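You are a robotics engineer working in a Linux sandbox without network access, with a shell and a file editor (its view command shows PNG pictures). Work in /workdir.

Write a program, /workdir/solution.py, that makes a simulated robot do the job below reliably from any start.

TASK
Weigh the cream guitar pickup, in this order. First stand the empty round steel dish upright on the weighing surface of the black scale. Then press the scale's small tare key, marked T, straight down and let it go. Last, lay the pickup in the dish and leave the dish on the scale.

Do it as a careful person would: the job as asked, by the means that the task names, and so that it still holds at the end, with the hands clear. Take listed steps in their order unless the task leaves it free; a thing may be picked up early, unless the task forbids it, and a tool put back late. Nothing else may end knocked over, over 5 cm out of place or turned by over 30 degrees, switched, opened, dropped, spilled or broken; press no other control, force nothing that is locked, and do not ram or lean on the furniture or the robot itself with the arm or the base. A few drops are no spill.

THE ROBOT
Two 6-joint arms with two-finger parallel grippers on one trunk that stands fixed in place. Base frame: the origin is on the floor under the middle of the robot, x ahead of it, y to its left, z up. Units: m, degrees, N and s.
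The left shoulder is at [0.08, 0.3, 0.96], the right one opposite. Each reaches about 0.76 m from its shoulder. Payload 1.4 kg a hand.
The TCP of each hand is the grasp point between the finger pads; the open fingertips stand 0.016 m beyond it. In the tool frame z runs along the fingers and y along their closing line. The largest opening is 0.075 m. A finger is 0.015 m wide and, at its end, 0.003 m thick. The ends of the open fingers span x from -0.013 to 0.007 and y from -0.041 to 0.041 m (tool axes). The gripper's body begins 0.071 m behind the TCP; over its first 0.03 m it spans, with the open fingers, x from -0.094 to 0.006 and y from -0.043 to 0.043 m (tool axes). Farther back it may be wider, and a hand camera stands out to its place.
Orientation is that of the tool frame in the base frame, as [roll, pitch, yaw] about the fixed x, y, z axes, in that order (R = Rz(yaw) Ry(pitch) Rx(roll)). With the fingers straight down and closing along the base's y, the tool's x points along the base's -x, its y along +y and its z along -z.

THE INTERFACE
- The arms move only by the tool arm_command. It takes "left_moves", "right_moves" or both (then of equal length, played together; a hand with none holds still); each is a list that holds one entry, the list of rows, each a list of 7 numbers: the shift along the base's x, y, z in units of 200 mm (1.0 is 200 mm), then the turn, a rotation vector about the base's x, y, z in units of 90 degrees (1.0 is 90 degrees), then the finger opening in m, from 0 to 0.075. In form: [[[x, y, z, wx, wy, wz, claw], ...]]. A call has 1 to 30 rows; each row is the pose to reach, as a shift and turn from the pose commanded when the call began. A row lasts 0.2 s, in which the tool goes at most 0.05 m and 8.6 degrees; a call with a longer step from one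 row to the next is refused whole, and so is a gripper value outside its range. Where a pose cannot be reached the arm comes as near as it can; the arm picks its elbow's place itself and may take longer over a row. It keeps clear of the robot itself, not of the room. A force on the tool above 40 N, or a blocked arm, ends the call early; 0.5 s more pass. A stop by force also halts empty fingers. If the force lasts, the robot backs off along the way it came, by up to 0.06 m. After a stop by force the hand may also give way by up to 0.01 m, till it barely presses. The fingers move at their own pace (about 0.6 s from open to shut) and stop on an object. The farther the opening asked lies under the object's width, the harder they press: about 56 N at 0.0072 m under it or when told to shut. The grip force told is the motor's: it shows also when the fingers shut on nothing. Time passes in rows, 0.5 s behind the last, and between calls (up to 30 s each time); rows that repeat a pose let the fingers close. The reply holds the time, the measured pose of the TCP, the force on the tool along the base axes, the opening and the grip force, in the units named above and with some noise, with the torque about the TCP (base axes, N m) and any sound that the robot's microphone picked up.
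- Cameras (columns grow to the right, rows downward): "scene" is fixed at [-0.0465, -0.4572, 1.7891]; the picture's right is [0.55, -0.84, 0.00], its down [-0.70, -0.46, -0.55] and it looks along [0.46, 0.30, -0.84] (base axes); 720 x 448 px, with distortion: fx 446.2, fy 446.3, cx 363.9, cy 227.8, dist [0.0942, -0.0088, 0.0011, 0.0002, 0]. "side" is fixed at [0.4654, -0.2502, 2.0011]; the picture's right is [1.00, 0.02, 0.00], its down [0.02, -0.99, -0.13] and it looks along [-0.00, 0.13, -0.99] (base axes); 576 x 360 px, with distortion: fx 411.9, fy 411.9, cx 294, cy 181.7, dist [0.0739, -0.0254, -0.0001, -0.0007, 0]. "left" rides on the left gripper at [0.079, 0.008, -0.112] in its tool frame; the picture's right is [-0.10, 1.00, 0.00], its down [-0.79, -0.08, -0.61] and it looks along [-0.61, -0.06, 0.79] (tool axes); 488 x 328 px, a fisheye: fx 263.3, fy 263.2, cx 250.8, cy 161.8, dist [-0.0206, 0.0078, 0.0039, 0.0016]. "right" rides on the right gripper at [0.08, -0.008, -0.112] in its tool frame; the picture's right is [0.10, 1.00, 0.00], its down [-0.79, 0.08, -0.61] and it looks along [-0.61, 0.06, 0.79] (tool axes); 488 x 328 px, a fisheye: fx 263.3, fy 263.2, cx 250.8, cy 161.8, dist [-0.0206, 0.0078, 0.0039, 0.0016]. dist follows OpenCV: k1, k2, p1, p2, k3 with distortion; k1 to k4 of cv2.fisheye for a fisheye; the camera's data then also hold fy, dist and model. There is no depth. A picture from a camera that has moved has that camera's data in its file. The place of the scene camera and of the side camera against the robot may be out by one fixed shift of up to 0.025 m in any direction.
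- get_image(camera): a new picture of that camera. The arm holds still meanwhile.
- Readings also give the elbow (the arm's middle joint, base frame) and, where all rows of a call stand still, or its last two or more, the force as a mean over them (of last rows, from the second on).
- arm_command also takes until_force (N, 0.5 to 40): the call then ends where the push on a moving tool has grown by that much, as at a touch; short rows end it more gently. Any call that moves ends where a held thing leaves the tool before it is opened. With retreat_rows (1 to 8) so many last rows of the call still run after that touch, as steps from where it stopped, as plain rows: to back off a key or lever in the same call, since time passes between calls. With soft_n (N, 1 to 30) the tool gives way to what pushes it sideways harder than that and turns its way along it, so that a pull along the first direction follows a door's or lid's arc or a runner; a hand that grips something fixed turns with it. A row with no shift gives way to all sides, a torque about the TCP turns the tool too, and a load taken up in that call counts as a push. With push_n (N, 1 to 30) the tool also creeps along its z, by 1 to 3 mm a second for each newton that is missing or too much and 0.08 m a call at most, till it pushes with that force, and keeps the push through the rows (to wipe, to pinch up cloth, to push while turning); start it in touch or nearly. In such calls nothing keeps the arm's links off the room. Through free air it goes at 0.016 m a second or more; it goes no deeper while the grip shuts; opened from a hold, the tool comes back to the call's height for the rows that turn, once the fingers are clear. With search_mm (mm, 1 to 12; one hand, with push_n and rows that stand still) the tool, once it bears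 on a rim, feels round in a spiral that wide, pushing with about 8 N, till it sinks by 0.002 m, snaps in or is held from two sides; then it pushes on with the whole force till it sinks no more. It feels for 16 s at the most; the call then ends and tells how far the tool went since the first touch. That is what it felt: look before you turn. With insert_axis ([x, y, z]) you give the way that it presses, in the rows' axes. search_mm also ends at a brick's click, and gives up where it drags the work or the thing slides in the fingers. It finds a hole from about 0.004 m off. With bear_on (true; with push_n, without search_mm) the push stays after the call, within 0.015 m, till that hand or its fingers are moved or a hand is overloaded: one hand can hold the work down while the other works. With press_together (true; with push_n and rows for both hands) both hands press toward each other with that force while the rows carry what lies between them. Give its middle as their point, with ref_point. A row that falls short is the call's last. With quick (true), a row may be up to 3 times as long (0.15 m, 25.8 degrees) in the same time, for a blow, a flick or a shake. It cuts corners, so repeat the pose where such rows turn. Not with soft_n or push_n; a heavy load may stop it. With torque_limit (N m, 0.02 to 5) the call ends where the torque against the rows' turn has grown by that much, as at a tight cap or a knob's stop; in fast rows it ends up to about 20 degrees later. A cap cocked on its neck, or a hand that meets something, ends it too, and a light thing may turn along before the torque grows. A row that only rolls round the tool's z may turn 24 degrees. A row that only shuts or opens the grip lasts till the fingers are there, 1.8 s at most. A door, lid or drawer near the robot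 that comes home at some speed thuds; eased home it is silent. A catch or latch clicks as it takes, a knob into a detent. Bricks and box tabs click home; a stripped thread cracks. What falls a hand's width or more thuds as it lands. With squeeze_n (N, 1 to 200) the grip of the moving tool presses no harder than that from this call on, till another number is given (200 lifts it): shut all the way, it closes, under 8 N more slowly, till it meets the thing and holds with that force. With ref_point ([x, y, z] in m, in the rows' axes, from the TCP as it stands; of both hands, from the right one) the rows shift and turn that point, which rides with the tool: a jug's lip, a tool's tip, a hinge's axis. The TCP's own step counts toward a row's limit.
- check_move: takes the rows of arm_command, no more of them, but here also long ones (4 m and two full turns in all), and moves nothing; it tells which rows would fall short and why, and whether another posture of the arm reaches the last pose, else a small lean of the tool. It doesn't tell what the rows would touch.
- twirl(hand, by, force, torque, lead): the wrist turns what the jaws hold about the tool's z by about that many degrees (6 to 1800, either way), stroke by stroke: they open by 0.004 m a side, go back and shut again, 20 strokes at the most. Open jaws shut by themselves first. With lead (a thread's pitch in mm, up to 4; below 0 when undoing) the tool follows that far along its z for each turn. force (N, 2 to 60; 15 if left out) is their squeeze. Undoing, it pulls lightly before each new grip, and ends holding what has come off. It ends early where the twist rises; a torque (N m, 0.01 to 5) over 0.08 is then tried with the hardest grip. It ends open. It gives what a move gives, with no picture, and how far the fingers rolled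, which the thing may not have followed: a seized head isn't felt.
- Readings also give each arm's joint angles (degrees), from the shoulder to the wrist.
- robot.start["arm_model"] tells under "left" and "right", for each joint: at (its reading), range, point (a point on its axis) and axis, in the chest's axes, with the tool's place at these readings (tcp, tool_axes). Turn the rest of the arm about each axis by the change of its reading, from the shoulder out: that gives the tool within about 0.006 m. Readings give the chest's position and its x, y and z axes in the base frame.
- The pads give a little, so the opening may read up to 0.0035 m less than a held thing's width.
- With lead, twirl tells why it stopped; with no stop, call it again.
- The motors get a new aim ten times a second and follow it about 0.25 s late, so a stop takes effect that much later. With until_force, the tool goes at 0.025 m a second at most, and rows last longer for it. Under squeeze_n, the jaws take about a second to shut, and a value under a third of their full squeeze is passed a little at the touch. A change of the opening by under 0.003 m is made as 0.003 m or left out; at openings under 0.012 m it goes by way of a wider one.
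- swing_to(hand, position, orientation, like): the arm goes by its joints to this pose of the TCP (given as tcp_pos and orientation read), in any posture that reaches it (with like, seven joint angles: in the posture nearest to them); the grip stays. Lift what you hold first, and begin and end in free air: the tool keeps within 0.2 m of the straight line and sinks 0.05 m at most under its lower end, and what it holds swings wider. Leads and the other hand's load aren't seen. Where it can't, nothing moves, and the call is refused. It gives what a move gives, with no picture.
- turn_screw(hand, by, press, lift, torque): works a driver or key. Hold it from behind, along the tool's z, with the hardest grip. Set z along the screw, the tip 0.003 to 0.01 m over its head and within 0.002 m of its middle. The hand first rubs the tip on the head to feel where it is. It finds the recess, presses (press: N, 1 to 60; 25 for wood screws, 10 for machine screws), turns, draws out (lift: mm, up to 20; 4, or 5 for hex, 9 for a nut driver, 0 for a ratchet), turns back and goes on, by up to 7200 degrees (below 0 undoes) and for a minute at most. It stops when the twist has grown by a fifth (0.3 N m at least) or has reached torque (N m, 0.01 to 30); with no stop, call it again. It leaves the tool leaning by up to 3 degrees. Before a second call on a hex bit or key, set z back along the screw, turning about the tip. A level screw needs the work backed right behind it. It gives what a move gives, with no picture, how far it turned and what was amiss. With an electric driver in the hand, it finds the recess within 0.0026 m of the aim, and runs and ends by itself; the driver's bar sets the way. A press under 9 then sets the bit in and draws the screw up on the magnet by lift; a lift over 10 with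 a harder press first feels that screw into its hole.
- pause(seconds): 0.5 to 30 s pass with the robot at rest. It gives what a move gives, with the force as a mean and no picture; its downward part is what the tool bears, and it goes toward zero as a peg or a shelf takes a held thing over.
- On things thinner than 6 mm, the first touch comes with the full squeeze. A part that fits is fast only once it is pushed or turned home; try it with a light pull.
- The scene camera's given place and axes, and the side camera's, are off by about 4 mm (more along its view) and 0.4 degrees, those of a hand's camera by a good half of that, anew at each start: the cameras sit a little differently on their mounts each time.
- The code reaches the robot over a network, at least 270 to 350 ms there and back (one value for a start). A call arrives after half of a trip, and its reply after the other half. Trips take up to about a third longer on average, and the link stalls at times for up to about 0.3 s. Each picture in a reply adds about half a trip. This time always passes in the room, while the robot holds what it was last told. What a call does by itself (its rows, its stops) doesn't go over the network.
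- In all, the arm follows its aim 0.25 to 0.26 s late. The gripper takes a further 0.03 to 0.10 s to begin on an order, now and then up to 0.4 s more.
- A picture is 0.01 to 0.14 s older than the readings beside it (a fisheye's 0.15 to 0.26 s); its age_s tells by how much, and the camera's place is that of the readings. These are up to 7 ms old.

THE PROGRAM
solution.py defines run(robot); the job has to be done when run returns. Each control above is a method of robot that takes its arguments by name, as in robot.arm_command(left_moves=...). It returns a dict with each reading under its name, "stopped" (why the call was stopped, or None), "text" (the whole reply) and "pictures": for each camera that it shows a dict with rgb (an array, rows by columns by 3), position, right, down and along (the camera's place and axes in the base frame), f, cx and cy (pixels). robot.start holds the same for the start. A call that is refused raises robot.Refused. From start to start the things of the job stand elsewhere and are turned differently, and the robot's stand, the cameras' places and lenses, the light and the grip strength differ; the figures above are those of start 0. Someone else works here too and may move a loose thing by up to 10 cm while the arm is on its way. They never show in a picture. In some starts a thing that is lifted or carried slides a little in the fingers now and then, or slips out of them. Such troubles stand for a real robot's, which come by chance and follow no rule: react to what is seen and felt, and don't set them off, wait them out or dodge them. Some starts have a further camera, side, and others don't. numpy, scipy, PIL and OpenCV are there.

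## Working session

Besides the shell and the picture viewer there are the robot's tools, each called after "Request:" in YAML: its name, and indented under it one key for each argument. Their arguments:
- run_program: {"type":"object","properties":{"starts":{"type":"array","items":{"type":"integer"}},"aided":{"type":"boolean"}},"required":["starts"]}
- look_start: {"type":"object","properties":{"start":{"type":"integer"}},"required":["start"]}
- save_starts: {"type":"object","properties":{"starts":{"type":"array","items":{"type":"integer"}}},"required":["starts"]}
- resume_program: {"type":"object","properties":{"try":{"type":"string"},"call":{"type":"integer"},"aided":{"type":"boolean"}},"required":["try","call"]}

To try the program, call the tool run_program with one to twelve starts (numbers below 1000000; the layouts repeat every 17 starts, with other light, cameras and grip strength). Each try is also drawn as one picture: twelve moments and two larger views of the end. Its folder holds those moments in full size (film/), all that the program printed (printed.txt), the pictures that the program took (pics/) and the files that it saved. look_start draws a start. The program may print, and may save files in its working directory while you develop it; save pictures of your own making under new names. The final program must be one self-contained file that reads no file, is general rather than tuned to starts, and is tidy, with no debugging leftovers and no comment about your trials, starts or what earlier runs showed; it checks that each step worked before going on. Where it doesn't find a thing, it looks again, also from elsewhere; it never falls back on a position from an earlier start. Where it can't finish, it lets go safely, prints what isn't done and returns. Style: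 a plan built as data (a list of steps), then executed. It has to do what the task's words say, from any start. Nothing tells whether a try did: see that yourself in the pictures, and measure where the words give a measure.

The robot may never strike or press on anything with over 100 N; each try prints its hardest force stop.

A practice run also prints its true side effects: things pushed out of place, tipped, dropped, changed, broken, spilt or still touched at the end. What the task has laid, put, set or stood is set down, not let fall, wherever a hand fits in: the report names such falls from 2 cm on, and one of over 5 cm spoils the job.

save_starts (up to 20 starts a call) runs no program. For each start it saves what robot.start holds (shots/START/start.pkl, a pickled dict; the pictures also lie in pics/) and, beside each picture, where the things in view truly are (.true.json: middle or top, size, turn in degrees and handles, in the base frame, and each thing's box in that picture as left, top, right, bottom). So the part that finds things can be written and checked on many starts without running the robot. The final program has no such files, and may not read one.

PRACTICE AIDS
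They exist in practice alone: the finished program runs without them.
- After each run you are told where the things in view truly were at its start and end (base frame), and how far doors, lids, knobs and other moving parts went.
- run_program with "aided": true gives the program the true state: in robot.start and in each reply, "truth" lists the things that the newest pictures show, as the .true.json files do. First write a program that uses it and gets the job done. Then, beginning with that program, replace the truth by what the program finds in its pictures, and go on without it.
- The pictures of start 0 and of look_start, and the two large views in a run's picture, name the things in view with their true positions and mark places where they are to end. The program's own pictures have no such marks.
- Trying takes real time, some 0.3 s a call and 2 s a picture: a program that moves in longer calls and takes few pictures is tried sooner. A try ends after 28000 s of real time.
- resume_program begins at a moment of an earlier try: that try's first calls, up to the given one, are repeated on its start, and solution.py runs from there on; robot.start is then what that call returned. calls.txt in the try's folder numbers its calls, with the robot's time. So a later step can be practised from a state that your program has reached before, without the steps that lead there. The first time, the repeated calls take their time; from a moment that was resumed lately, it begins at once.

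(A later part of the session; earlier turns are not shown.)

Request:
run_program:
  starts: [103,105,107,109,111,112,113,114,115,116,117,118]
  aided: true

```text
start 103: the program ran to its end; ended at 171 s after 79 calls; force stops 0; side effects: none; picture: runs/015_start103/film.png
truly, at the start (base frame, m): steel parts dish middle [0.636, -0.367, 0.921], turned -14.0 degrees; bench scale pan top [0.608, 0.016, 0.918], turned -90.0 degrees; bench scale tare button middle [0.504, -0.039, 0.919], slid to -0.0 (shut 0.0, open 0.002); cream humbucker pickup middle [0.687, -0.21, 0.909], turned 98.0 degrees; parts dish top [0.636, -0.367, 0.914], turned -14.0 degrees; bench scale middle [0.59, 0.016, 0.909], turned -90.0 degrees
truly, at the end (base frame, m): steel parts dish middle [0.594, 0.015, 0.939], turned 30.0 degrees; bench scale pan top [0.608, 0.016, 0.918], turned -90.0 degrees; bench scale tare button middle [0.504, -0.039, 0.919], slid to -0.0 (shut 0.0, open 0.002); cream humbucker pickup middle [0.606, 0.023, 0.941], turned 121.0 degrees; parts dish top [0.594, 0.015, 0.932], turned 30.0 degrees; bench scale middle [0.59, 0.016, 0.909], turned -90.0 degrees; amber control knob middle [0.795, -0.362, 0.993], turned -180.0 degrees; potentiometer middle [0.794, -0.362, 1.073], turned 180.0 degrees; potentiometer middle [0.794, -0.265, 1.073], turned 180.0 degrees; black control knob middle [0.794, -0.265, 0.993], turned -180.0 degrees; neck screw middle [0.778, -0.268, 0.915], turned -171.0 degrees; third second parts cabinet drawer middle [0.813, -0.361, 1.002], slid to 0.0 (shut 0.0, open 0.125); spare bridge post middle [0.8, -0.459, 0.995], turned -171.0 degrees; second second parts cabinet drawer middle [0.813, -0.361, 1.075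], slid to 0.0 (shut 0.0, open 0.125); third left parts cabinet drawer middle [0.813, -0.264, 1.002], slid to 0.0 (shut 0.0, open 0.125); bottom second parts cabinet drawer middle [0.813, -0.361, 0.929], slid to 0.0 (shut 0.0, open 0.125)
truly, parts that move: bench scale tare button slides from 0 (shut) to 2 (open) mm: -0 at the start, -0 to 2 on the way, -0 at the end; third second parts cabinet drawer slides from 0 (shut) to 125 (open) mm: 0 at the start, 0 to 0 on the way, 0 at the end; second second parts cabinet drawer slides from 0 (shut) to 125 (open) mm: 0 at the start, 0 to 0 on the way, 0 at the end; third left parts cabinet drawer slides from 0 (shut) to 125 (open) mm: 0 at the start, 0 to 0 on the way, 0 at the end; second left parts cabinet drawer slides from 0 (shut) to 125 (open) mm: 0 at the start, 0 to 0 on the way, 0 at the end; bottom left parts cabinet drawer slides from 0 (shut) to 125 (open) mm: 0 at the start, 0 to 0 on the way, 0 at the end; top left parts cabinet drawer slides from 0 (shut) to 125 (open) mm: 0 at the start, 0 to 0 on the way, 0 at the end; bottom second parts cabinet drawer slides from 0 (shut) to 125 (open) mm: 0 at the start, 0 to 0 on the way, 0 at the end
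Done: the pickup lies in the dish on the tared scale.

start 105: the program ran to its end; ended at 186 s after 85 calls; force stops 0; side effects: none; picture: runs/015_start105/film.png
truly, at the start (base frame, m): steel parts dish middle [0.589, -0.345, 0.921], turned 10.0 degrees; bench scale pan top [0.608, 0.019, 0.918], turned -90.0 degrees; bench scale tare button middle [0.504, -0.036, 0.919], slid to -0.0 (shut 0.0, open 0.002); cream humbucker pickup middle [0.532, -0.194, 0.909], turned 104.0 degrees; parts dish top [0.589, -0.345, 0.914], turned 10.0 degrees; bench scale middle [0.59, 0.019, 0.909], turned -90.0 degrees
truly, at the end (base frame, m): steel parts dish middle [0.608, 0.016, 0.939], turned 18.0 degrees; bench scale pan top [0.608, 0.019, 0.918], turned -90.0 degrees; bench scale tare button middle [0.504, -0.036, 0.919], slid to -0.0 (shut 0.0, open 0.002); cream humbucker pickup middle [0.613, 0.02, 0.941], turned 120.0 degrees; parts dish top [0.608, 0.016, 0.932], turned 18.0 degrees; bench scale middle [0.59, 0.019, 0.909], turned -90.0 degrees; amber control knob middle [0.795, -0.362, 0.993], turned -180.0 degrees; black control knob middle [0.794, -0.265, 0.993], turned -180.0 degrees; third second parts cabinet drawer middle [0.813, -0.361, 1.002], slid to 0.0 (shut 0.0, open 0.125); second second parts cabinet drawer middle [0.813, -0.361, 1.075], slid to 0.0 (shut 0.0, open 0.125); third left parts cabinet drawer middle [0.813, -0.264, 1.002], slid to 0.0 (shut 0.0, open 0.125); second left parts cabinet drawer middle [0.813, -0.264, 1.075], slid to 0.0 (shut 0.0, open 0.125); bottom second parts cabinet drawer middle [0.813, -0.361, 0.929], slid to 0.0 (shut 0.0, open 0.125); third third parts cabinet drawer middle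 [0.813, -0.458, 1.002], slid to 0.0 (shut 0.0, open 0.125); second third parts cabinet drawer middle [0.813, -0.458, 1.075], slid to 0.0 (shut 0.0, open 0.125); top second parts cabinet drawer middle [0.813, -0.361, 1.148], slid to 0.0 (shut 0.0, open 0.125)
truly, parts that move: bench scale tare button slides from 0 (shut) to 2 (open) mm: -0 at the start, -0 to 2 on the way, -0 at the end; third second parts cabinet drawer slides from 0 (shut) to 125 (open) mm: 0 at the start, 0 to 0 on the way, 0 at the end; second second parts cabinet drawer slides from 0 (shut) to 125 (open) mm: 0 at the start, 0 to 0 on the way, 0 at the end; third left parts cabinet drawer slides from 0 (shut) to 125 (open) mm: 0 at the start, 0 to 0 on the way, 0 at the end; second left parts cabinet drawer slides from 0 (shut) to 125 (open) mm: 0 at the start, 0 to 0 on the way, 0 at the end; bottom second parts cabinet drawer slides from 0 (shut) to 125 (open) mm: 0 at the start, 0 to 0 on the way, 0 at the end; third third parts cabinet drawer slides from 0 (shut) to 125 (open) mm: 0 at the start, 0 to 0 on the way, 0 at the end; bottom left parts cabinet drawer slides from 0 (shut) to 125 (open) mm: 0 at the start, 0 to 0 on the way, 0 at the end
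Done: the pickup lies in the dish on the tared scale.

start 107: the program ran to its end; ended at 199 s after 88 calls; force stops 0; side effects: none; picture: runs/015_start107/film.png
truly, at the start (base frame, m): steel parts dish middle [0.557, -0.399, 0.921], turned 123.0 degrees; bench scale pan top [0.608, 0.012, 0.918], turned -90.0 degrees; bench scale tare button middle [0.504, -0.043, 0.919], slid to -0.0 (shut 0.0, open 0.002); cream humbucker pickup middle [0.625, -0.155, 0.909], turned 149.0 degrees; parts dish top [0.557, -0.399, 0.914], turned 123.0 degrees; bench scale middle [0.59, 0.012, 0.909], turned -90.0 degrees
truly, at the end (base frame, m): steel parts dish middle [0.592, 0.013, 0.939], turned -176.0 degrees; bench scale pan top [0.608, 0.012, 0.918], turned -90.0 degrees; bench scale tare button middle [0.504, -0.043, 0.919], slid to -0.0 (shut 0.0, open 0.002); cream humbucker pickup middle [0.603, 0.019, 0.941], turned -151.0 degrees; parts dish top [0.592, 0.013, 0.932], turned -176.0 degrees; bench scale middle [0.59, 0.012, 0.909], turned -90.0 degrees; amber control knob middle [0.795, -0.362, 0.993], turned -180.0 degrees; neck screw middle [0.778, -0.268, 0.915], turned -171.0 degrees; third second parts cabinet drawer middle [0.813, -0.361, 1.002], slid to 0.0 (shut 0.0, open 0.125); second second parts cabinet drawer middle [0.813, -0.361, 1.075], slid to 0.0 (shut 0.0, open 0.125); third left parts cabinet drawer middle [0.813, -0.264, 1.002], slid to 0.0 (shut 0.0, open 0.125); second left parts cabinet drawer middle [0.813, -0.264, 1.075], slid to 0.0 (shut 0.0, open 0.125); bottom second parts cabinet drawer middle [0.813, -0.361, 0.929], slid to 0.0 (shut 0.0, open 0.125); third third parts cabinet drawer middle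 [0.813, -0.458, 1.002], slid to 0.0 (shut 0.0, open 0.125); second third parts cabinet drawer middle [0.813, -0.458, 1.075], slid to 0.0 (shut 0.0, open 0.125); top second parts cabinet drawer middle [0.813, -0.361, 1.148], slid to 0.0 (shut 0.0, open 0.125)
truly, parts that move: bench scale tare button slides from 0 (shut) to 2 (open) mm: -0 at the start, -0 to 1.9 on the way, -0 at the end; third second parts cabinet drawer slides from 0 (shut) to 125 (open) mm: 0 at the start, 0 to 0 on the way, 0 at the end; second second parts cabinet drawer slides from 0 (shut) to 125 (open) mm: 0 at the start, 0 to 0 on the way, 0 at the end; third left parts cabinet drawer slides from 0 (shut) to 125 (open) mm: 0 at the start, 0 to 0 on the way, 0 at the end; second left parts cabinet drawer slides from 0 (shut) to 125 (open) mm: 0 at the start, 0 to 0 on the way, 0 at the end; bottom second parts cabinet drawer slides from 0 (shut) to 125 (open) mm: 0 at the start, 0 to 0 on the way, 0 at the end; bottom left parts cabinet drawer slides from 0 (shut) to 125 (open) mm: 0 at the start, 0 to 0 on the way, 0 at the end; top left parts cabinet drawer slides from 0 (shut) to 125 (open) mm: 0 at the start, 0 to 0 on the way, 0 at the end
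Done: the pickup lies in the dish on the tared scale.

start 109: the program ran to its end; ended at 170 s after 76 calls; force stops 0; side effects: none; picture: runs/015_start109/film.png
truly, at the start (base frame, m): steel parts dish middle [0.524, -0.393, 0.921], turned -161.0 degrees; bench scale pan top [0.608, -0.061, 0.918], turned -90.0 degrees; bench scale tare button middle [0.504, -0.116, 0.919], slid to -0.0 (shut 0.0, open 0.002); cream humbucker pickup middle [0.571, -0.197, 0.909], turned -154.0 degrees; parts dish top [0.524, -0.393, 0.914], turned -161.0 degrees; bench scale middle [0.59, -0.061, 0.909], turned -90.0 degrees
truly, at the end (base frame, m): steel parts dish middle [0.604, -0.063, 0.939], turned -113.0 degrees; bench scale pan top [0.608, -0.061, 0.918], turned -90.0 degrees; bench scale tare button middle [0.504, -0.116, 0.919], slid to -0.0 (shut 0.0, open 0.002); cream humbucker pickup middle [0.604, -0.064, 0.941], turned -157.0 degrees; parts dish top [0.604, -0.063, 0.932], turned -113.0 degrees; bench scale middle [0.59, -0.061, 0.909], turned -90.0 degrees; amber control knob middle [0.795, -0.362, 0.993], turned -180.0 degrees; third second parts cabinet drawer middle [0.813, -0.361, 1.002], slid to 0.0 (shut 0.0, open 0.125); second second parts cabinet drawer middle [0.813, -0.361, 1.075], slid to 0.0 (shut 0.0, open 0.125); third left parts cabinet drawer middle [0.813, -0.264, 1.002], slid to 0.0 (shut 0.0, open 0.125); bottom second parts cabinet drawer middle [0.813, -0.361, 0.929], slid to 0.0 (shut 0.0, open 0.125); second left parts cabinet drawer middle [0.813, -0.264, 1.075], slid to 0.0 (shut 0.0, open 0.125); third third parts cabinet drawer middle [0.813, -0.458, 1.002], slid to 0.0 (shut 0.0, open 0.125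); second third parts cabinet drawer middle [0.813, -0.458, 1.075], slid to 0.0 (shut 0.0, open 0.125); top second parts cabinet drawer middle [0.813, -0.361, 1.148], slid to 0.0 (shut 0.0, open 0.125); bottom left parts cabinet drawer middle [0.813, -0.264, 0.929], slid to 0.0 (shut 0.0, open 0.125)
truly, parts that move: bench scale tare button slides from 0 (shut) to 2 (open) mm: -0 at the start, -0 to 2 on the way, -0 at the end; third second parts cabinet drawer slides from 0 (shut) to 125 (open) mm: 0 at the start, 0 to 0 on the way, 0 at the end; second second parts cabinet drawer slides from 0 (shut) to 125 (open) mm: 0 at the start, 0 to 0 on the way, 0 at the end; third left parts cabinet drawer slides from 0 (shut) to 125 (open) mm: 0 at the start, 0 to 0 on the way, 0 at the end; second left parts cabinet drawer slides from 0 (shut) to 125 (open) mm: 0 at the start, 0 to 0 on the way, 0 at the end; bottom second parts cabinet drawer slides from 0 (shut) to 125 (open) mm: 0 at the start, 0 to 0 on the way, 0 at the end; third third parts cabinet drawer slides from 0 (shut) to 125 (open) mm: 0 at the start, 0 to 0 on the way, 0 at the end; bottom left parts cabinet drawer slides from 0 (shut) to 125 (open) mm: 0 at the start, 0 to 0 on the way, 0 at the end
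Done: the pickup lies in the dish on the tared scale.

start 111: the program ran to its end; ended at 173 s after 79 calls; force stops 0; side effects: none; picture: runs/015_start111/film.png
truly, at the start (base frame, m): steel parts dish middle [0.523, -0.419, 0.921], turned -44.0 degrees; bench scale pan top [0.608, -0.073, 0.918], turned -90.0 degrees; bench scale tare button middle [0.504, -0.128, 0.919], slid to -0.0 (shut 0.0, open 0.002); cream humbucker pickup middle [0.514, -0.241, 0.909], turned -161.0 degrees; parts dish top [0.523, -0.419, 0.914], turned -44.0 degrees; bench scale middle [0.59, -0.073, 0.909], turned -90.0 degrees
truly, at the end (base frame, m): steel parts dish middle [0.604, -0.073, 0.939], turned 5.0 degrees; bench scale pan top [0.608, -0.073, 0.918], turned -90.0 degrees; bench scale tare button middle [0.504, -0.128, 0.919], slid to -0.0 (shut 0.0, open 0.002); cream humbucker pickup middle [0.607, -0.073, 0.941], turned -159.0 degrees; parts dish top [0.604, -0.073, 0.932], turned 5.0 degrees; bench scale middle [0.59, -0.073, 0.909], turned -90.0 degrees; amber control knob middle [0.795, -0.362, 0.993], turned -180.0 degrees; neck screw middle [0.778, -0.268, 0.915], turned -171.0 degrees; third second parts cabinet drawer middle [0.813, -0.361, 1.002], slid to 0.0 (shut 0.0, open 0.125); second second parts cabinet drawer middle [0.813, -0.361, 1.075], slid to 0.0 (shut 0.0, open 0.125); third left parts cabinet drawer middle [0.813, -0.264, 1.002], slid to 0.0 (shut 0.0, open 0.125); bottom second parts cabinet drawer middle [0.813, -0.361, 0.929], slid to 0.0 (shut 0.0, open 0.125); third third parts cabinet drawer middle [0.813, -0.458, 1.002], slid to 0.0 (shut 0.0, open 0.125); second left parts cabinet drawer middle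 [0.813, -0.264, 1.075], slid to 0.0 (shut 0.0, open 0.125); second third parts cabinet drawer middle [0.813, -0.458, 1.075], slid to 0.0 (shut 0.0, open 0.125); top second parts cabinet drawer middle [0.813, -0.361, 1.148], slid to 0.0 (shut 0.0, open 0.125)
truly, parts that move: bench scale tare button slides from 0 (shut) to 2 (open) mm: -0 at the start, -0 to 2 on the way, -0 at the end; third second parts cabinet drawer slides from 0 (shut) to 125 (open) mm: 0 at the start, 0 to 0 on the way, 0 at the end; second second parts cabinet drawer slides from 0 (shut) to 125 (open) mm: 0 at the start, 0 to 0 on the way, 0 at the end; third left parts cabinet drawer slides from 0 (shut) to 125 (open) mm: 0 at the start, 0 to 0 on the way, 0 at the end; second left parts cabinet drawer slides from 0 (shut) to 125 (open) mm: 0 at the start, 0 to 0 on the way, 0 at the end; bottom second parts cabinet drawer slides from 0 (shut) to 125 (open) mm: 0 at the start, 0 to 0 on the way, 0 at the end; bottom left parts cabinet drawer slides from 0 (shut) to 125 (open) mm: 0 at the start, 0 to 0 on the way, 0 at the end; top left parts cabinet drawer slides from 0 (shut) to 125 (open) mm: 0 at the start, 0 to 0 on the way, 0 at the end
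Done: the pickup lies in the dish on the tared scale.

start 112: the program ran to its end; ended at 171 s after 75 calls; force stops 0; side effects: none; picture: runs/015_start112/film.png
truly, at the start (base frame, m): steel parts dish middle [0.568, -0.487, 0.921], turned 156.0 degrees; bench scale pan top [0.608, -0.116, 0.918], turned -90.0 degrees; bench scale tare button middle [0.504, -0.171, 0.919], slid to -0.0 (shut 0.0, open 0.002); cream humbucker pickup middle [0.535, -0.326, 0.909], turned 26.0 degrees; parts dish top [0.568, -0.487, 0.914], turned 156.0 degrees
truly, at the end (base frame, m): steel parts dish middle [0.612, -0.115, 0.939], turned -164.0 degrees; bench scale pan top [0.608, -0.116, 0.918], turned -90.0 degrees; bench scale tare button middle [0.504, -0.171, 0.919], slid to -0.0 (shut 0.0, open 0.002); cream humbucker pickup middle [0.615, -0.116, 0.941], turned 19.0 degrees; parts dish top [0.612, -0.115, 0.932], turned -164.0 degrees; bench scale middle [0.59, -0.116, 0.909], turned -90.0 degrees; amber control knob middle [0.795, -0.362, 0.993], turned -180.0 degrees; potentiometer middle [0.794, -0.362, 1.073], turned 180.0 degrees; potentiometer middle [0.794, -0.265, 1.073], turned 180.0 degrees; black control knob middle [0.794, -0.265, 0.993], turned -180.0 degrees; third second parts cabinet drawer middle [0.813, -0.361, 1.002], slid to 0.0 (shut 0.0, open 0.125); second second parts cabinet drawer middle [0.813, -0.361, 1.075], slid to 0.0 (shut 0.0, open 0.125); third left parts cabinet drawer middle [0.813, -0.264, 1.002], slid to 0.0 (shut 0.0, open 0.125); second left parts cabinet drawer middle [0.813, -0.264, 1.075], slid to 0.0 (shut 0.0, open 0.125); bottom second parts cabinet drawer middle [0.813, -0.361,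 0.929], slid to 0.0 (shut 0.0, open 0.125); third third parts cabinet drawer middle [0.813, -0.458, 1.002], slid to 0.0 (shut 0.0, open 0.125)
truly, parts that move: bench scale tare button slides from 0 (shut) to 2 (open) mm: -0 at the start, -0 to 2 on the way, -0 at the end; third second parts cabinet drawer slides from 0 (shut) to 125 (open) mm: 0 at the start, 0 to 0 on the way, 0 at the end; second second parts cabinet drawer slides from 0 (shut) to 125 (open) mm: 0 at the start, 0 to 0 on the way, 0 at the end; third left parts cabinet drawer slides from 0 (shut) to 125 (open) mm: 0 at the start, 0 to 0 on the way, 0 at the end; bottom second parts cabinet drawer slides from 0 (shut) to 125 (open) mm: 0 at the start, 0 to 0 on the way, 0 at the end; second left parts cabinet drawer slides from 0 (shut) to 125 (open) mm: 0 at the start, 0 to 0 on the way, 0 at the end; third third parts cabinet drawer slides from 0 (shut) to 125 (open) mm: 0 at the start, 0 to 0 on the way, 0 at the end; bottom left parts cabinet drawer slides from 0 (shut) to 125 (open) mm: 0 at the start, 0 to 0 on the way, 0 at the end
Done: the pickup lies in the dish on the tared scale.

start 113: the program ran to its end; ended at 195 s after 86 calls; force stops 0; side effects: none; picture: runs/015_start113/film.png
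truly, at the start (base frame, m): steel parts dish middle [0.553, -0.414, 0.921], turned 30.0 degrees; bench scale pan top [0.608, 0.014, 0.918], turned -90.0 degrees; bench scale tare button middle [0.504, -0.041, 0.919], slid to -0.0 (shut 0.0, open 0.002); cream humbucker pickup middle [0.573, -0.165, 0.909], turned -174.0 degrees; parts dish top [0.553, -0.414, 0.914], turned 30.0 degrees; bench scale middle [0.59, 0.014, 0.909], turned -90.0 degrees
truly, at the end (base frame, m): steel parts dish middle [0.595, 0.01, 0.939], turned 95.0 degrees; bench scale pan top [0.608, 0.014, 0.918], turned -90.0 degrees; bench scale tare button middle [0.504, -0.041, 0.919], slid to -0.0 (shut 0.0, open 0.002); cream humbucker pickup middle [0.602, 0.012, 0.941], turned -150.0 degrees; parts dish top [0.595, 0.01, 0.932], turned 95.0 degrees; bench scale middle [0.59, 0.014, 0.909], turned -90.0 degrees; amber control knob middle [0.795, -0.362, 0.993], turned -180.0 degrees; potentiometer middle [0.794, -0.362, 1.073], turned 180.0 degrees; potentiometer middle [0.794, -0.265, 1.073], turned 180.0 degrees; black control knob middle [0.794, -0.265, 0.993], turned -180.0 degrees; pickup height spring middle [0.801, -0.435, 1.062], turned -171.0 degrees; third second parts cabinet drawer middle [0.813, -0.361, 1.002], slid to 0.0 (shut 0.0, open 0.125); second second parts cabinet drawer middle [0.813, -0.361, 1.075], slid to 0.0 (shut 0.0, open 0.125); third left parts cabinet drawer middle [0.813, -0.264, 1.002], slid to 0.0 (shut 0.0, open 0.125); second left parts cabinet drawer middle [0.813, -0.264, 1.075], slid to 0.0 (shut 0.0, open 0.125); bottom second parts cabinet drawer middle [0.813, -0.361, 0.929], slid to 0.0 (shut 0.0, open 0.125)
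truly, parts that move: bench scale tare button slides from 0 (shut) to 2 (open) mm: -0 at the start, -0 to 2 on the way, -0 at the end; third second parts cabinet drawer slides from 0 (shut) to 125 (open) mm: 0 at the start, 0 to 0 on the way, 0 at the end; second second parts cabinet drawer slides from 0 (shut) to 125 (open) mm: 0 at the start, 0 to 0 on the way, 0 at the end; third left parts cabinet drawer slides from 0 (shut) to 125 (open) mm: 0 at the start, 0 to 0 on the way, 0 at the end; second left parts cabinet drawer slides from 0 (shut) to 125 (open) mm: 0 at the start, 0 to 0 on the way, 0 at the end; bottom second parts cabinet drawer slides from 0 (shut) to 125 (open) mm: 0 at the start, 0 to 0 on the way, 0 at the end; bottom left parts cabinet drawer slides from 0 (shut) to 125 (open) mm: 0 at the start, 0 to 0 on the way, 0 at the end; top left parts cabinet drawer slides from 0 (shut) to 125 (open) mm: 0 at the start, 0 to 0 on the way, 0 at the end
Trying to stand the dish on the scale: the dish is not where it was.
Done: the pickup lies in the dish on the tared scale.

start 114: the program ran to its end; ended at 209 s after 100 calls; force stops 0; side effects: none; picture: runs/015_start114/film.png
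truly, at the start (base frame, m): steel parts dish middle [0.612, -0.409, 0.921], turned 99.0 degrees; bench scale pan top [0.608, 0.031, 0.918], turned -90.0 degrees; bench scale tare button middle [0.504, -0.024, 0.919], slid to -0.0 (shut 0.0, open 0.002); cream humbucker pickup middle [0.586, -0.236, 0.909], turned -18.0 degrees; parts dish top [0.612, -0.409, 0.914], turned 99.0 degrees; bench scale middle [0.59, 0.031, 0.909], turned -90.0 degrees
truly, at the end (base frame, m): steel parts dish middle [0.614, 0.038, 0.939], turned 165.0 degrees; bench scale pan top [0.608, 0.031, 0.918], turned -90.0 degrees; bench scale tare button middle [0.504, -0.024, 0.919], slid to -0.0 (shut 0.0, open 0.002); cream humbucker pickup middle [0.622, 0.042, 0.941], turned 31.0 degrees; parts dish top [0.614, 0.038, 0.932], turned 165.0 degrees; bench scale middle [0.59, 0.031, 0.909], turned -90.0 degrees; amber control knob middle [0.795, -0.362, 0.993], turned -180.0 degrees; black control knob middle [0.794, -0.265, 0.993], turned -180.0 degrees; third second parts cabinet drawer middle [0.813, -0.361, 1.002], slid to 0.0 (shut 0.0, open 0.125); second second parts cabinet drawer middle [0.813, -0.361, 1.075], slid to 0.0 (shut 0.0, open 0.125); third left parts cabinet drawer middle [0.813, -0.264, 1.002], slid to 0.0 (shut 0.0, open 0.125); second left parts cabinet drawer middle [0.813, -0.264, 1.075], slid to 0.0 (shut 0.0, open 0.125); bottom second parts cabinet drawer middle [0.813, -0.361, 0.929], slid to 0.0 (shut 0.0, open 0.125); third third parts cabinet drawer middle [0.813, -0.458, 1.002], slid to 0.0 (shut 0.0, open 0.125); top second parts cabinet drawer middle [0.813, -0.361, 1.148], slid to 0.0 (shut 0.0, open 0.125); second third parts cabinet drawer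 middle [0.813, -0.458, 1.075], slid to 0.0 (shut 0.0, open 0.125)
truly, parts that move: bench scale tare button slides from 0 (shut) to 2 (open) mm: -0 at the start, -0 to 2 on the way, -0 at the end; third second parts cabinet drawer slides from 0 (shut) to 125 (open) mm: 0 at the start, 0 to 0 on the way, 0 at the end; second second parts cabinet drawer slides from 0 (shut) to 125 (open) mm: 0 at the start, 0 to 0 on the way, 0 at the end; third left parts cabinet drawer slides from 0 (shut) to 125 (open) mm: 0 at the start, 0 to 0 on the way, 0 at the end; second left parts cabinet drawer slides from 0 (shut) to 125 (open) mm: 0 at the start, 0 to 0 on the way, 0 at the end; bottom second parts cabinet drawer slides from 0 (shut) to 125 (open) mm: 0 at the start, 0 to 0 on the way, 0 at the end; third third parts cabinet drawer slides from 0 (shut) to 125 (open) mm: 0 at the start, 0 to 0 on the way, 0 at the end; bottom left parts cabinet drawer slides from 0 (shut) to 125 (open) mm: 0 at the start, 0 to 0 on the way, 0 at the end
Trying to lay the pickup in the dish: the move ended early: stopped in row 8 (right hand): the held thing left the tool; the commanded pose is now the measured one.
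Done: the pickup lies in the dish on the tared scale.

start 115: the program ran to its end; ended at 173 s after 80 calls; force stops 0; side effects: none; picture: runs/015_start115/film.png
truly, at the start (base frame, m): steel parts dish middle [0.632, -0.316, 0.921], turned -16.0 degrees; bench scale pan top [0.608, 0.013, 0.918], turned -90.0 degrees; bench scale tare button middle [0.504, -0.042, 0.919], slid to -0.0 (shut 0.0, open 0.002); cream humbucker pickup middle [0.676, -0.15, 0.909], turned -32.0 degrees; parts dish top [0.632, -0.316, 0.914], turned -16.0 degrees; bench scale middle [0.59, 0.013, 0.909], turned -90.0 degrees
truly, at the end (base frame, m): steel parts dish middle [0.606, 0.014, 0.939], turned 31.0 degrees; bench scale pan top [0.608, 0.013, 0.918], turned -90.0 degrees; bench scale tare button middle [0.504, -0.042, 0.919], slid to -0.0 (shut 0.0, open 0.002); cream humbucker pickup middle [0.617, 0.015, 0.941], turned 32.0 degrees; parts dish top [0.606, 0.014, 0.932], turned 31.0 degrees; bench scale middle [0.59, 0.013, 0.909], turned -90.0 degrees; potentiometer middle [0.794, -0.362, 1.073], turned 180.0 degrees; amber control knob middle [0.795, -0.362, 0.993], turned -180.0 degrees; potentiometer middle [0.794, -0.265, 1.073], turned 180.0 degrees; black control knob middle [0.794, -0.265, 0.993], turned -180.0 degrees; neck screw middle [0.778, -0.268, 0.915], turned -171.0 degrees; third second parts cabinet drawer middle [0.813, -0.361, 1.002], slid to 0.0 (shut 0.0, open 0.125); second second parts cabinet drawer middle [0.813, -0.361, 1.075], slid to 0.0 (shut 0.0, open 0.125); spare bridge post middle [0.8, -0.459, 0.995], turned -171.0 degrees; third left parts cabinet drawer middle [0.813, -0.264, 1.002], slid to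 0.0 (shut 0.0, open 0.125); second left parts cabinet drawer middle [0.813, -0.264, 1.075], slid to 0.0 (shut 0.0, open 0.125)
truly, parts that move: bench scale tare button slides from 0 (shut) to 2 (open) mm: -0 at the start, -0 to 2 on the way, -0 at the end; third second parts cabinet drawer slides from 0 (shut) to 125 (open) mm: 0 at the start, 0 to 0 on the way, 0 at the end; second second parts cabinet drawer slides from 0 (shut) to 125 (open) mm: 0 at the start, 0 to 0 on the way, 0 at the end; third left parts cabinet drawer slides from 0 (shut) to 125 (open) mm: 0 at the start, 0 to 0 on the way, 0 at the end; second left parts cabinet drawer slides from 0 (shut) to 125 (open) mm: 0 at the start, 0 to 0 on the way, 0 at the end; bottom left parts cabinet drawer slides from 0 (shut) to 125 (open) mm: 0 at the start, 0 to 0 on the way, 0 at the end; top left parts cabinet drawer slides from 0 (shut) to 125 (open) mm: 0 at the start, 0 to 0 on the way, 0 at the end; bottom second parts cabinet drawer slides from 0 (shut) to 125 (open) mm: 0 at the start, 0 to 0 on the way, 0 at the end
Done: the pickup lies in the dish on the tared scale.

start 116: the program ran to its end; ended at 183 s after 79 calls; force stops 0; side effects: none; picture: runs/015_start116/film.png
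truly, at the start (base frame, m): steel parts dish middle [0.628, -0.487, 0.921], turned 10.0 degrees; bench scale pan top [0.608, -0.062, 0.918], turned -90.0 degrees; bench scale tare button middle [0.504, -0.117, 0.919], slid to -0.0 (shut 0.0, open 0.002); cream humbucker pickup middle [0.628, -0.232, 0.909], turned -87.0 degrees; parts dish top [0.628, -0.487, 0.914], turned 10.0 degrees; bench scale middle [0.59, -0.062, 0.909], turned -90.0 degrees
truly, at the end (base frame, m): steel parts dish middle [0.609, -0.06, 0.939], turned 55.0 degrees; bench scale pan top [0.608, -0.062, 0.918], turned -90.0 degrees; bench scale tare button middle [0.504, -0.117, 0.919], slid to -0.0 (shut 0.0, open 0.002); cream humbucker pickup middle [0.613, -0.058, 0.941], turned -66.0 degrees; parts dish top [0.609, -0.06, 0.932], turned 55.0 degrees; bench scale middle [0.59, -0.062, 0.909], turned -90.0 degrees; potentiometer middle [0.794, -0.362, 1.073], turned 180.0 degrees; amber control knob middle [0.795, -0.362, 0.993], turned -180.0 degrees; potentiometer middle [0.794, -0.265, 1.073], turned 180.0 degrees; black control knob middle [0.794, -0.265, 0.993], turned -180.0 degrees; neck screw middle [0.778, -0.268, 0.915], turned -171.0 degrees; third second parts cabinet drawer middle [0.813, -0.361, 1.002], slid to 0.0 (shut 0.0, open 0.125); second second parts cabinet drawer middle [0.813, -0.361, 1.075], slid to 0.0 (shut 0.0, open 0.125); third left parts cabinet drawer middle [0.813, -0.264, 1.002], slid to 0.0 (shut 0.0, open 0.125); second left parts cabinet drawer middle [0.813, -0.264, 1.075], slid to 0.0 (shut 0.0, open 0.125); bottom second parts cabinet drawer middle [0.813, -0.361, 0.929], slid to 0.0 (shut 0.0, open 0.125)
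truly, parts that move: bench scale tare button slides from 0 (shut) to 2 (open) mm: -0 at the start, -0 to 2 on the way, -0 at the end; third second parts cabinet drawer slides from 0 (shut) to 125 (open) mm: 0 at the start, 0 to 0 on the way, 0 at the end; second second parts cabinet drawer slides from 0 (shut) to 125 (open) mm: 0 at the start, 0 to 0 on the way, 0 at the end; third left parts cabinet drawer slides from 0 (shut) to 125 (open) mm: 0 at the start, 0 to 0 on the way, 0 at the end; second left parts cabinet drawer slides from 0 (shut) to 125 (open) mm: 0 at the start, 0 to 0 on the way, 0 at the end; bottom second parts cabinet drawer slides from 0 (shut) to 125 (open) mm: 0 at the start, 0 to 0 on the way, 0 at the end; bottom left parts cabinet drawer slides from 0 (shut) to 125 (open) mm: 0 at the start, 0 to 0 on the way, 0 at the end; top left parts cabinet drawer slides from 0 (shut) to 125 (open) mm: 0 at the start, 0 to 0 on the way, 0 at the end
Done: the pickup lies in the dish on the tared scale.

start 117: the program ran to its end; ended at 188 s after 87 calls; force stops 0; side effects: none; picture: runs/015_start117/film.png
truly, at the start (base frame, m): steel parts dish middle [0.629, -0.303, 0.921], turned -45.0 degrees; bench scale pan top [0.608, 0.011, 0.918], turned -90.0 degrees; bench scale tare button middle [0.504, -0.044, 0.919], slid to -0.0 (shut 0.0, open 0.002); cream humbucker pickup middle [0.694, -0.154, 0.909], turned -167.0 degrees; parts dish top [0.629, -0.303, 0.914], turned -45.0 degrees; bench scale middle [0.59, 0.011, 0.909], turned -90.0 degrees; bottom left parts cabinet drawer middle [0.813, -0.264, 0.929], slid to 0.0 (shut 0.0, open 0.125); bottom second parts cabinet drawer middle [0.813, -0.361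, 0.929], slid to 0.0 (shut 0.0, open 0.125); third left parts cabinet drawer middle [0.813, -0.264, 1.002], slid to 0.0 (shut 0.0, open 0.125); third second parts cabinet drawer middle [0.813, -0.361, 1.002], slid to 0.0 (shut 0.0, open 0.125); right cupboard door middle [0.457, -0.425, 0.47], turned to 0.0 degrees (shut 0.0, open 105.0); potentiometer middle [0.794, -0.362, 1.073], turned 180.0 degrees; tremolo spring middle [0.8, -0.482, 0.916], turned -171.0 degrees; tremolo spring middle [0.812, -0.458, 0.916], turned -180.0 degrees; spare bridge post middle [0.8, -0.459, 0.995], turned -171.0 degrees; bottom third parts cabinet drawer middle [0.813, -0.458, 0.929], slid to 0.0 (shut 0.0, open 0.125)
truly, at the end (base frame, m): steel parts dish middle [0.599, 0.008, 0.939], turned 1.0 degrees; bench scale pan top [0.608, 0.011, 0.918], turned -90.0 degrees; bench scale tare button middle [0.504, -0.044, 0.919], slid to -0.0 (shut 0.0, open 0.002); cream humbucker pickup middle [0.604, 0.007, 0.941], turned -151.0 degrees; parts dish top [0.599, 0.008, 0.932], turned 1.0 degrees; bench scale middle [0.59, 0.011, 0.909], turned -90.0 degrees; amber control knob middle [0.795, -0.362, 0.993], turned -180.0 degrees; black control knob middle [0.794, -0.265, 0.993], turned -180.0 degrees; third second parts cabinet drawer middle [0.813, -0.361, 1.002], slid to 0.0 (shut 0.0, open 0.125); second second parts cabinet drawer middle [0.813, -0.361, 1.075], slid to 0.0 (shut 0.0, open 0.125); third left parts cabinet drawer middle [0.813, -0.264, 1.002], slid to 0.0 (shut 0.0, open 0.125); second left parts cabinet drawer middle [0.813, -0.264, 1.075], slid to 0.0 (shut 0.0, open 0.125); bottom second parts cabinet drawer middle [0.813, -0.361, 0.929], slid to 0.0 (shut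 0.0, open 0.125); third third parts cabinet drawer middle [0.813, -0.458, 1.002], slid to 0.0 (shut 0.0, open 0.125); top second parts cabinet drawer middle [0.813, -0.361, 1.148], slid to 0.0 (shut 0.0, open 0.125); second third parts cabinet drawer middle [0.813, -0.458, 1.075], slid to 0.0 (shut 0.0, open 0.125)
truly, parts that move: bench scale tare button slides from 0 (shut) to 2 (open) mm: -0 at the start, -0 to 2 on the way, -0 at the end; bottom left parts cabinet drawer slides from 0 (shut) to 125 (open) mm: 0 at the start, 0 to 0 on the way, 0 at the end; bottom second parts cabinet drawer slides from 0 (shut) to 125 (open) mm: 0 at the start, 0 to 0 on the way, 0 at the end; third left parts cabinet drawer slides from 0 (shut) to 125 (open) mm: 0 at the start, 0 to 0 on the way, 0 at the end; third second parts cabinet drawer slides from 0 (shut) to 125 (open) mm: 0 at the start, 0 to 0 on the way, 0 at the end; right cupboard door turns from 0 (shut) to 105 (open) degrees: 0 at the start, 0 to 0 on the way, 0 at the end; bottom third parts cabinet drawer slides from 0 (shut) to 125 (open) mm: 0 at the start, 0 to 0 on the way, 0 at the end; second left parts cabinet drawer slides from 0 (shut) to 125 (open) mm: 0 at the start, 0 to 0 on the way, 0 at the end
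Done: the pickup lies in the dish on the tared scale.

start 118: the program ran to its end; ended at 180 s after 83 calls; force stops 0; side effects: none; picture: runs/015_start118/film.png
truly, at the start (base frame, m): steel parts dish middle [0.57, -0.362, 0.921], turned -96.0 degrees; bench scale pan top [0.664, -0.02, 0.918], turned -90.0 degrees; bench scale tare button middle [0.56, -0.075, 0.919], slid to -0.0 (shut 0.0, open 0.002); cream humbucker pickup middle [0.693, -0.285, 0.909], turned 90.0 degrees; parts dish top [0.57, -0.362, 0.914], turned -96.0 degrees; bench scale middle [0.646, -0.02, 0.909], turned -90.0 degrees
truly, at the end (base frame, m): steel parts dish middle [0.648, -0.025, 0.939], turned -26.0 degrees; bench scale pan top [0.664, -0.02, 0.918], turned -90.0 degrees; bench scale tare button middle [0.56, -0.075, 0.919], slid to -0.0 (shut 0.0, open 0.002); cream humbucker pickup middle [0.655, -0.024, 0.941], turned 114.0 degrees; parts dish top [0.648, -0.025, 0.932], turned -26.0 degrees; potentiometer middle [0.794, -0.362, 1.073], turned 180.0 degrees; amber control knob middle [0.795, -0.362, 0.993], turned -180.0 degrees; neck screw middle [0.778, -0.268, 0.915], turned -171.0 degrees; bench scale middle [0.646, -0.02, 0.909], turned -90.0 degrees; third second parts cabinet drawer middle [0.813, -0.361, 1.002], slid to 0.0 (shut 0.0, open 0.125); second second parts cabinet drawer middle [0.813, -0.361, 1.075], slid to 0.0 (shut 0.0, open 0.125); third left parts cabinet drawer middle [0.813, -0.264, 1.002], slid to 0.0 (shut 0.0, open 0.125); bottom second parts cabinet drawer middle [0.813, -0.361, 0.929], slid to 0.0 (shut 0.0, open 0.125); second left parts cabinet drawer middle [0.813, -0.264, 1.075], slid to 0.0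 (shut 0.0, open 0.125); third third parts cabinet drawer middle [0.813, -0.458, 1.002], slid to 0.0 (shut 0.0, open 0.125); second third parts cabinet drawer middle [0.813, -0.458, 1.075], slid to 0.0 (shut 0.0, open 0.125)
truly, parts that move: bench scale tare button slides from 0 (shut) to 2 (open) mm: -0 at the start, -0 to 2 on the way, -0 at the end; third second parts cabinet drawer slides from 0 (shut) to 125 (open) mm: 0 at the start, 0 to 0 on the way, 0 at the end; second second parts cabinet drawer slides from 0 (shut) to 125 (open) mm: 0 at the start, 0 to 0 on the way, 0 at the end; third left parts cabinet drawer slides from 0 (shut) to 125 (open) mm: 0 at the start, 0 to 0 on the way, 0 at the end; second left parts cabinet drawer slides from 0 (shut) to 125 (open) mm: 0 at the start, 0 to 0 on the way, 0 at the end; bottom left parts cabinet drawer slides from 0 (shut) to 125 (open) mm: 0 at the start, 0 to 0 on the way, 0 at the end; top left parts cabinet drawer slides from 0 (shut) to 125 (open) mm: 0 at the start, 0 to 0 on the way, 0 at the end; bottom second parts cabinet drawer slides from 0 (shut) to 125 (open) mm: 0 at the start, 0 to 0 on the way, 0 at the end
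Done: the pickup lies in the dish on the tared scale.
```

```bash
cd /workdir; awk '/== move_pickup/{f=1} f' runs/015_start114/dbg.txt | cut -c1-190 | head -70
```

```text
== move_pickup
  #60 t130 n11 g[ 544.7 -248.7  999.5] e[ 0.5 -3.2 -1.7] a0.5 F[-2.5  0.6 -0.8] gap 74.9/0   
LOOK #61 scale_seen False weight None q [ 0.2 -1.   1.   0.2  2.  -1. ] scale [592.5  25.9 904. ] -0.5 slack [0. 0. 0.]
SPOT pickup [ 584.4 -243.1  904. ] 162.1 score 0.90 ERR [-1.6 -2.   0. ] yaw 0.6 true tilt 0
GRASP cost 2.0 Grip(name='pickup', opening=0.058, least_gap=0.031, most_gap=0.04, release=0.011, weight=1.2)
== take
== approach
  #62 t134 n7 g[ 555.8 -233.8  972.6] e[-0.3 -0.4 -0.6] a0.4 F[4.8 0.  1. ] gap 58.1/0   
LOOK #63 scale_seen False weight None q [ 0.2 -1.   1.   0.2  2.  -1. ] scale [592.5  25.9 904. ] -0.5 slack [0. 0. 0.]
MEASURE #63 pickup score 0.83 [ 582.9 -241.7  904.2] tilt 0.0 vs expected [-1.5  1.3  0.1] [ 0.   0.  -0.5] ERR [-3.1 -0.7  0.1] yaw 0.1 true tilt 0
  #64 t137 n4 g[ 566.  -236.1  944.7] e[-1.3  0.1  0.8] a0.3 F[-2.6  0.   2. ] gap 58.1/0   
 settle 1.5 trim [0. 0. 0. 0. 0. 0.] q [ 12.4  25.8  90.6  20.6 110.2  23.3]
  #65 t139 n3 g[ 575.  -239.1  922.7] e[-1.7  0.6 -0.1] a0.4 F[-1.7 -0.4  1.3] gap 58.1/0   
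 settle 1.8 trim [0. 0. 0. 0. 0. 0.] q [ 11.8  29.1  90.8  17.5 109.7  22.7]
  #66 t141 n3 g[ 575.  -239.1  922.7] e[-0.3  0.9  0.5] a0.2 F[0.1 1.9 1.6] gap 34.6/59   
== take TROUBLE the move ended early: stopped in row 8 (right hand): the held thing left the tool; the commanded pose is now the measured one
== move_pickup TROUBLE the move ended early: stopped in row 8 (right hand): the held thing left the tool; the commanded pose is now the measured one
== recover
== let_go
  #68 t145 n1 g[ 561.3 -233.5  969.2] e[ 0.   0.3 -0. ] a0.0 F[-0.3 -0.9  0.4] gap 0.0/44   
  #69 t147 n3 g[ 561.3 -233.5  969.2] e[0.  0.2 0.1] a0.0 F[-0.5 -0.6 -1. ] gap 11.0/0   
  #70 t148 n1 g[ 561.3 -233.3  969.3] e[ 0. -0. -0.] a0.0 F[-0.7 -0.9 -0.1] gap 11.0/0   
  #71 t151 n6 g[ 540.1 -226.5 1019.3] e[ 0.   1.3 -0.7] a0.4 F[ 0.5 -1.  -2.7] gap 11.0/0   
== move_pickup
  #72 t154 n8 g[ 508.8 -246.1 1020.9] e[-0.4  1.  -1. ] a0.2 F[-5.1 -0.1 -1.9] gap 74.9/0   
LOOK #73 scale_seen True weight None q [ 0.2 -0.8  0.7  0.3  1.9 -1. ] scale [593.   25.8 904.1] -0.6 slack [-0.8  0.3 -0.8]
SPOT pickup [ 571.8 -238.7  904.1] 161.5 score 0.88 ERR [-0.3 -1.7  0. ] yaw 0.1 true tilt 0
GRASP cost 2.0 Grip(name='pickup', opening=0.058, least_gap=0.031, most_gap=0.04, release=0.011, weight=1.2)
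== take
== approach
  #74 t158 n7 g[ 543.3 -229.1  972.7] e[ 0.3 -0.  -0.6] a0.1 F[5.1 0.8 0.6] gap 58.1/0   
LOOK #75 scale_seen False weight None q [ 0.2 -0.8  0.7  0.3  1.9 -1. ] scale [593.   25.8 904.1] -0.6 slack [0. 0. 0.]
MEASURE #75 pickup score 0.81 [ 569.  -238.   904.4] tilt 0.0 vs expected [-2.7  0.7  0.4] [ 0.   0.  -0.3] ERR [-3.1 -1.   0.4] yaw -0.1 true tilt 0
  #76 t161 n4 g[ 552.1 -232.2  945. ] e[0.  1.1 0.1] a0.2 F[0.9 1.4 1.4] gap 58.1/0   
 settle 1.1 trim [0. 0. 0. 0. 0. 0.] q [ 13.5  23.5  93.8  20.3 111.1  24.5]
  #77 t163 n3 g[ 561.2 -235.3  923. ] e[-0.1  0.9  1.2] a0.4 F[-0.6  0.5  2. ] gap 58.1/0   
 settle 1.5 trim [0. 0. 0. 0. 0. 0.] q [ 12.8  26.3  94.8  16.2 110.7  24.1]
  #78 t165 n3 g[ 561.2 -235.3  923. ] e[0.7 1.1 1.2] a0.5 F[-0.9  0.9  1.7] gap 34.3/59   
  #79 t167 n6 g[ 545.4 -228.8  963.9] e[-2.  -0.7 -3.4] a0.7 F[ 1.6 -0.8 -3.5] gap 34.3/59   
  #80 t169 n1 g[ 545.4 -228.8  963.9] e[ 0.3 -0.4 -0.3] a0.1 F[ 2.5  0.3 -1.5] gap 34.3/59   
 settle 0.6 trim [ 0.  -0.4 -0.3 -0.5  0.2 -0. ] q [ 13.9  21.2  92.8  23.5 111.4  24.7]
  #81 t174 n18 g[ 590.    13.5 1006.6] e[ 1.3 -2.5  0.7] a0.7 F[-14.5  -7.6  -6.9] gap 34.3/58   
  #82 t175 n1 g[ 590.    13.5 1006.6] e[ 0.8 -1.3  0.3] a0.4 F[ 0.1  1.2 -1.7] gap 34.3/58   
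 settle 1.6 trim [ 0.  -0.4 -0.3 -0.5  0.2 -0. ] q [30.3 48.3 42.6 39.1 88.1  1.1]
MEASURE #83 dish score 0.52 [619.9  32.2 924.2] tilt 1.6 vs expected [1.  2.6 3.1] [-0.4 -1.6  0. ] ERR [ 2.3 -0.1  2.2] yaw 15.6 true tilt 0
  #84 t178 n4 g[603.1  23.3 979.7] e[-2.2 -3.2 -4.6] a0.9 F[-6.9 -5.5 -3.8] gap 34.3/58   
  #85 t179 n1 g[603.1  23.3 979.7] e[0.6 2.1 5.1] a0.8 F[-8.  -4.6 -2.7] gap 34.3/58   
  #86 t181 n2 g[603.1  23.3 979.7] e[-0.8 -0.6 -4.9] a0.7 F[-0.1 -0.8 -0.2] gap 34.3/58   
  #87 t182 n2 g[603.1  23.3 979.7] e[1.1 0.8 4. ] a0.4 F[-2.7 -0.5 -3.3] gap 34.3/58   
  #88 t184 n1 g[603.1  23.3 979.7] e[ 0.5 -1.5 -3.7] a0.3 F[13.2  7.7  2.4] gap 34.3/58   
 settle 4.1 trim [-0.  -0.4 -0.3 -1.   0.  -0.1] q [30.5 52.5 42.1 35.3 88.3  1.5]
== set_down
  #89 t186 n4 g[607.9  26.1 967.7] e[1.  1.3 3.2] a0.7 F[-0.7  0.4  0.6] gap 34.3/58   
  #90 t188 n6 g[611.2  28.  959.7] e[-0.1 -1.2  1.5] a0.1 F[-5.2 -3.5  0.5] gap 34.3/58   
  #91 t190 n5 g[611.1  28.  955.7] e[2.8 2.4 6.1] a1.7 F[-2.5 -1.6  1.9] gap 34.3/58   
== let_go
  #92 t192 n2 g[613.9  30.5 961.8] e[-0.2 -0.   0.6] a0.1 F[ 0.1 -0.8  0.9] gap 34.3/58   
  #93 t194 n3 g[613.9  30.5 961.8] e[0.7 0.5 3.2] a0.3 F[-2.1 -1.  -0.5] gap 45.4/0   
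  #94 t195 n1 g[614.6  31.  965. ] e[ 0.5 -0.2  1.8] a0.0 F[-5.7 -1.8 -1.4] gap 45.4/0   
  #95 t198 n5 g[ 593.5   18.5 1015. ] e[ 0.7 -0.  -4.6] a0.4 F[7.3 3.8 1.4] gap 45.4/0   
  #96 t199 n3 g[ 534.2  -22.6 1023.4] e[-2.1 -0.1 -2.9] a0.4 F[5.6 4.6 2.1] gap 74.9/0   
LOOK #97 scale_seen True weight None q [ 0.1 -1.   1.   0.2  2.  -0.9] scale [592.9  24.9 904.3] -0.7 slack [0.6 0.7 0.3]
SPOT dish [619.5  29.3 922.3] 0.0 score 0.38 ERR [ 2.5 -2.2  0. ] yaw 15.7 true tilt 0
  #98 t202 n1 g[ 539.4  -17.  1024.5] e[-0.3  1.4  3.9] a0.5 F[-4.7 -3.1 -1.2] gap 74.9/0   
LOOK #99 scale_seen False weight None q [ 0.1 -1.   1.   0.2  2.  -0.9] scale [592.9  24.9 904.3] -0.7 slack [0. 0. 0.]
SPOT pickup [626.9  38.1 936.3] 30.3 score 0.80 ERR [1.9 2.7 0. ] yaw 0.0 true tilt 0
== withdraw
  #100 t209 n16 g[ 400. -350. 1030.] e[ 0.1 -1.5  0.3] a0.5 F[ 3.6 -0.3  1.4] gap 74.9/0   
```

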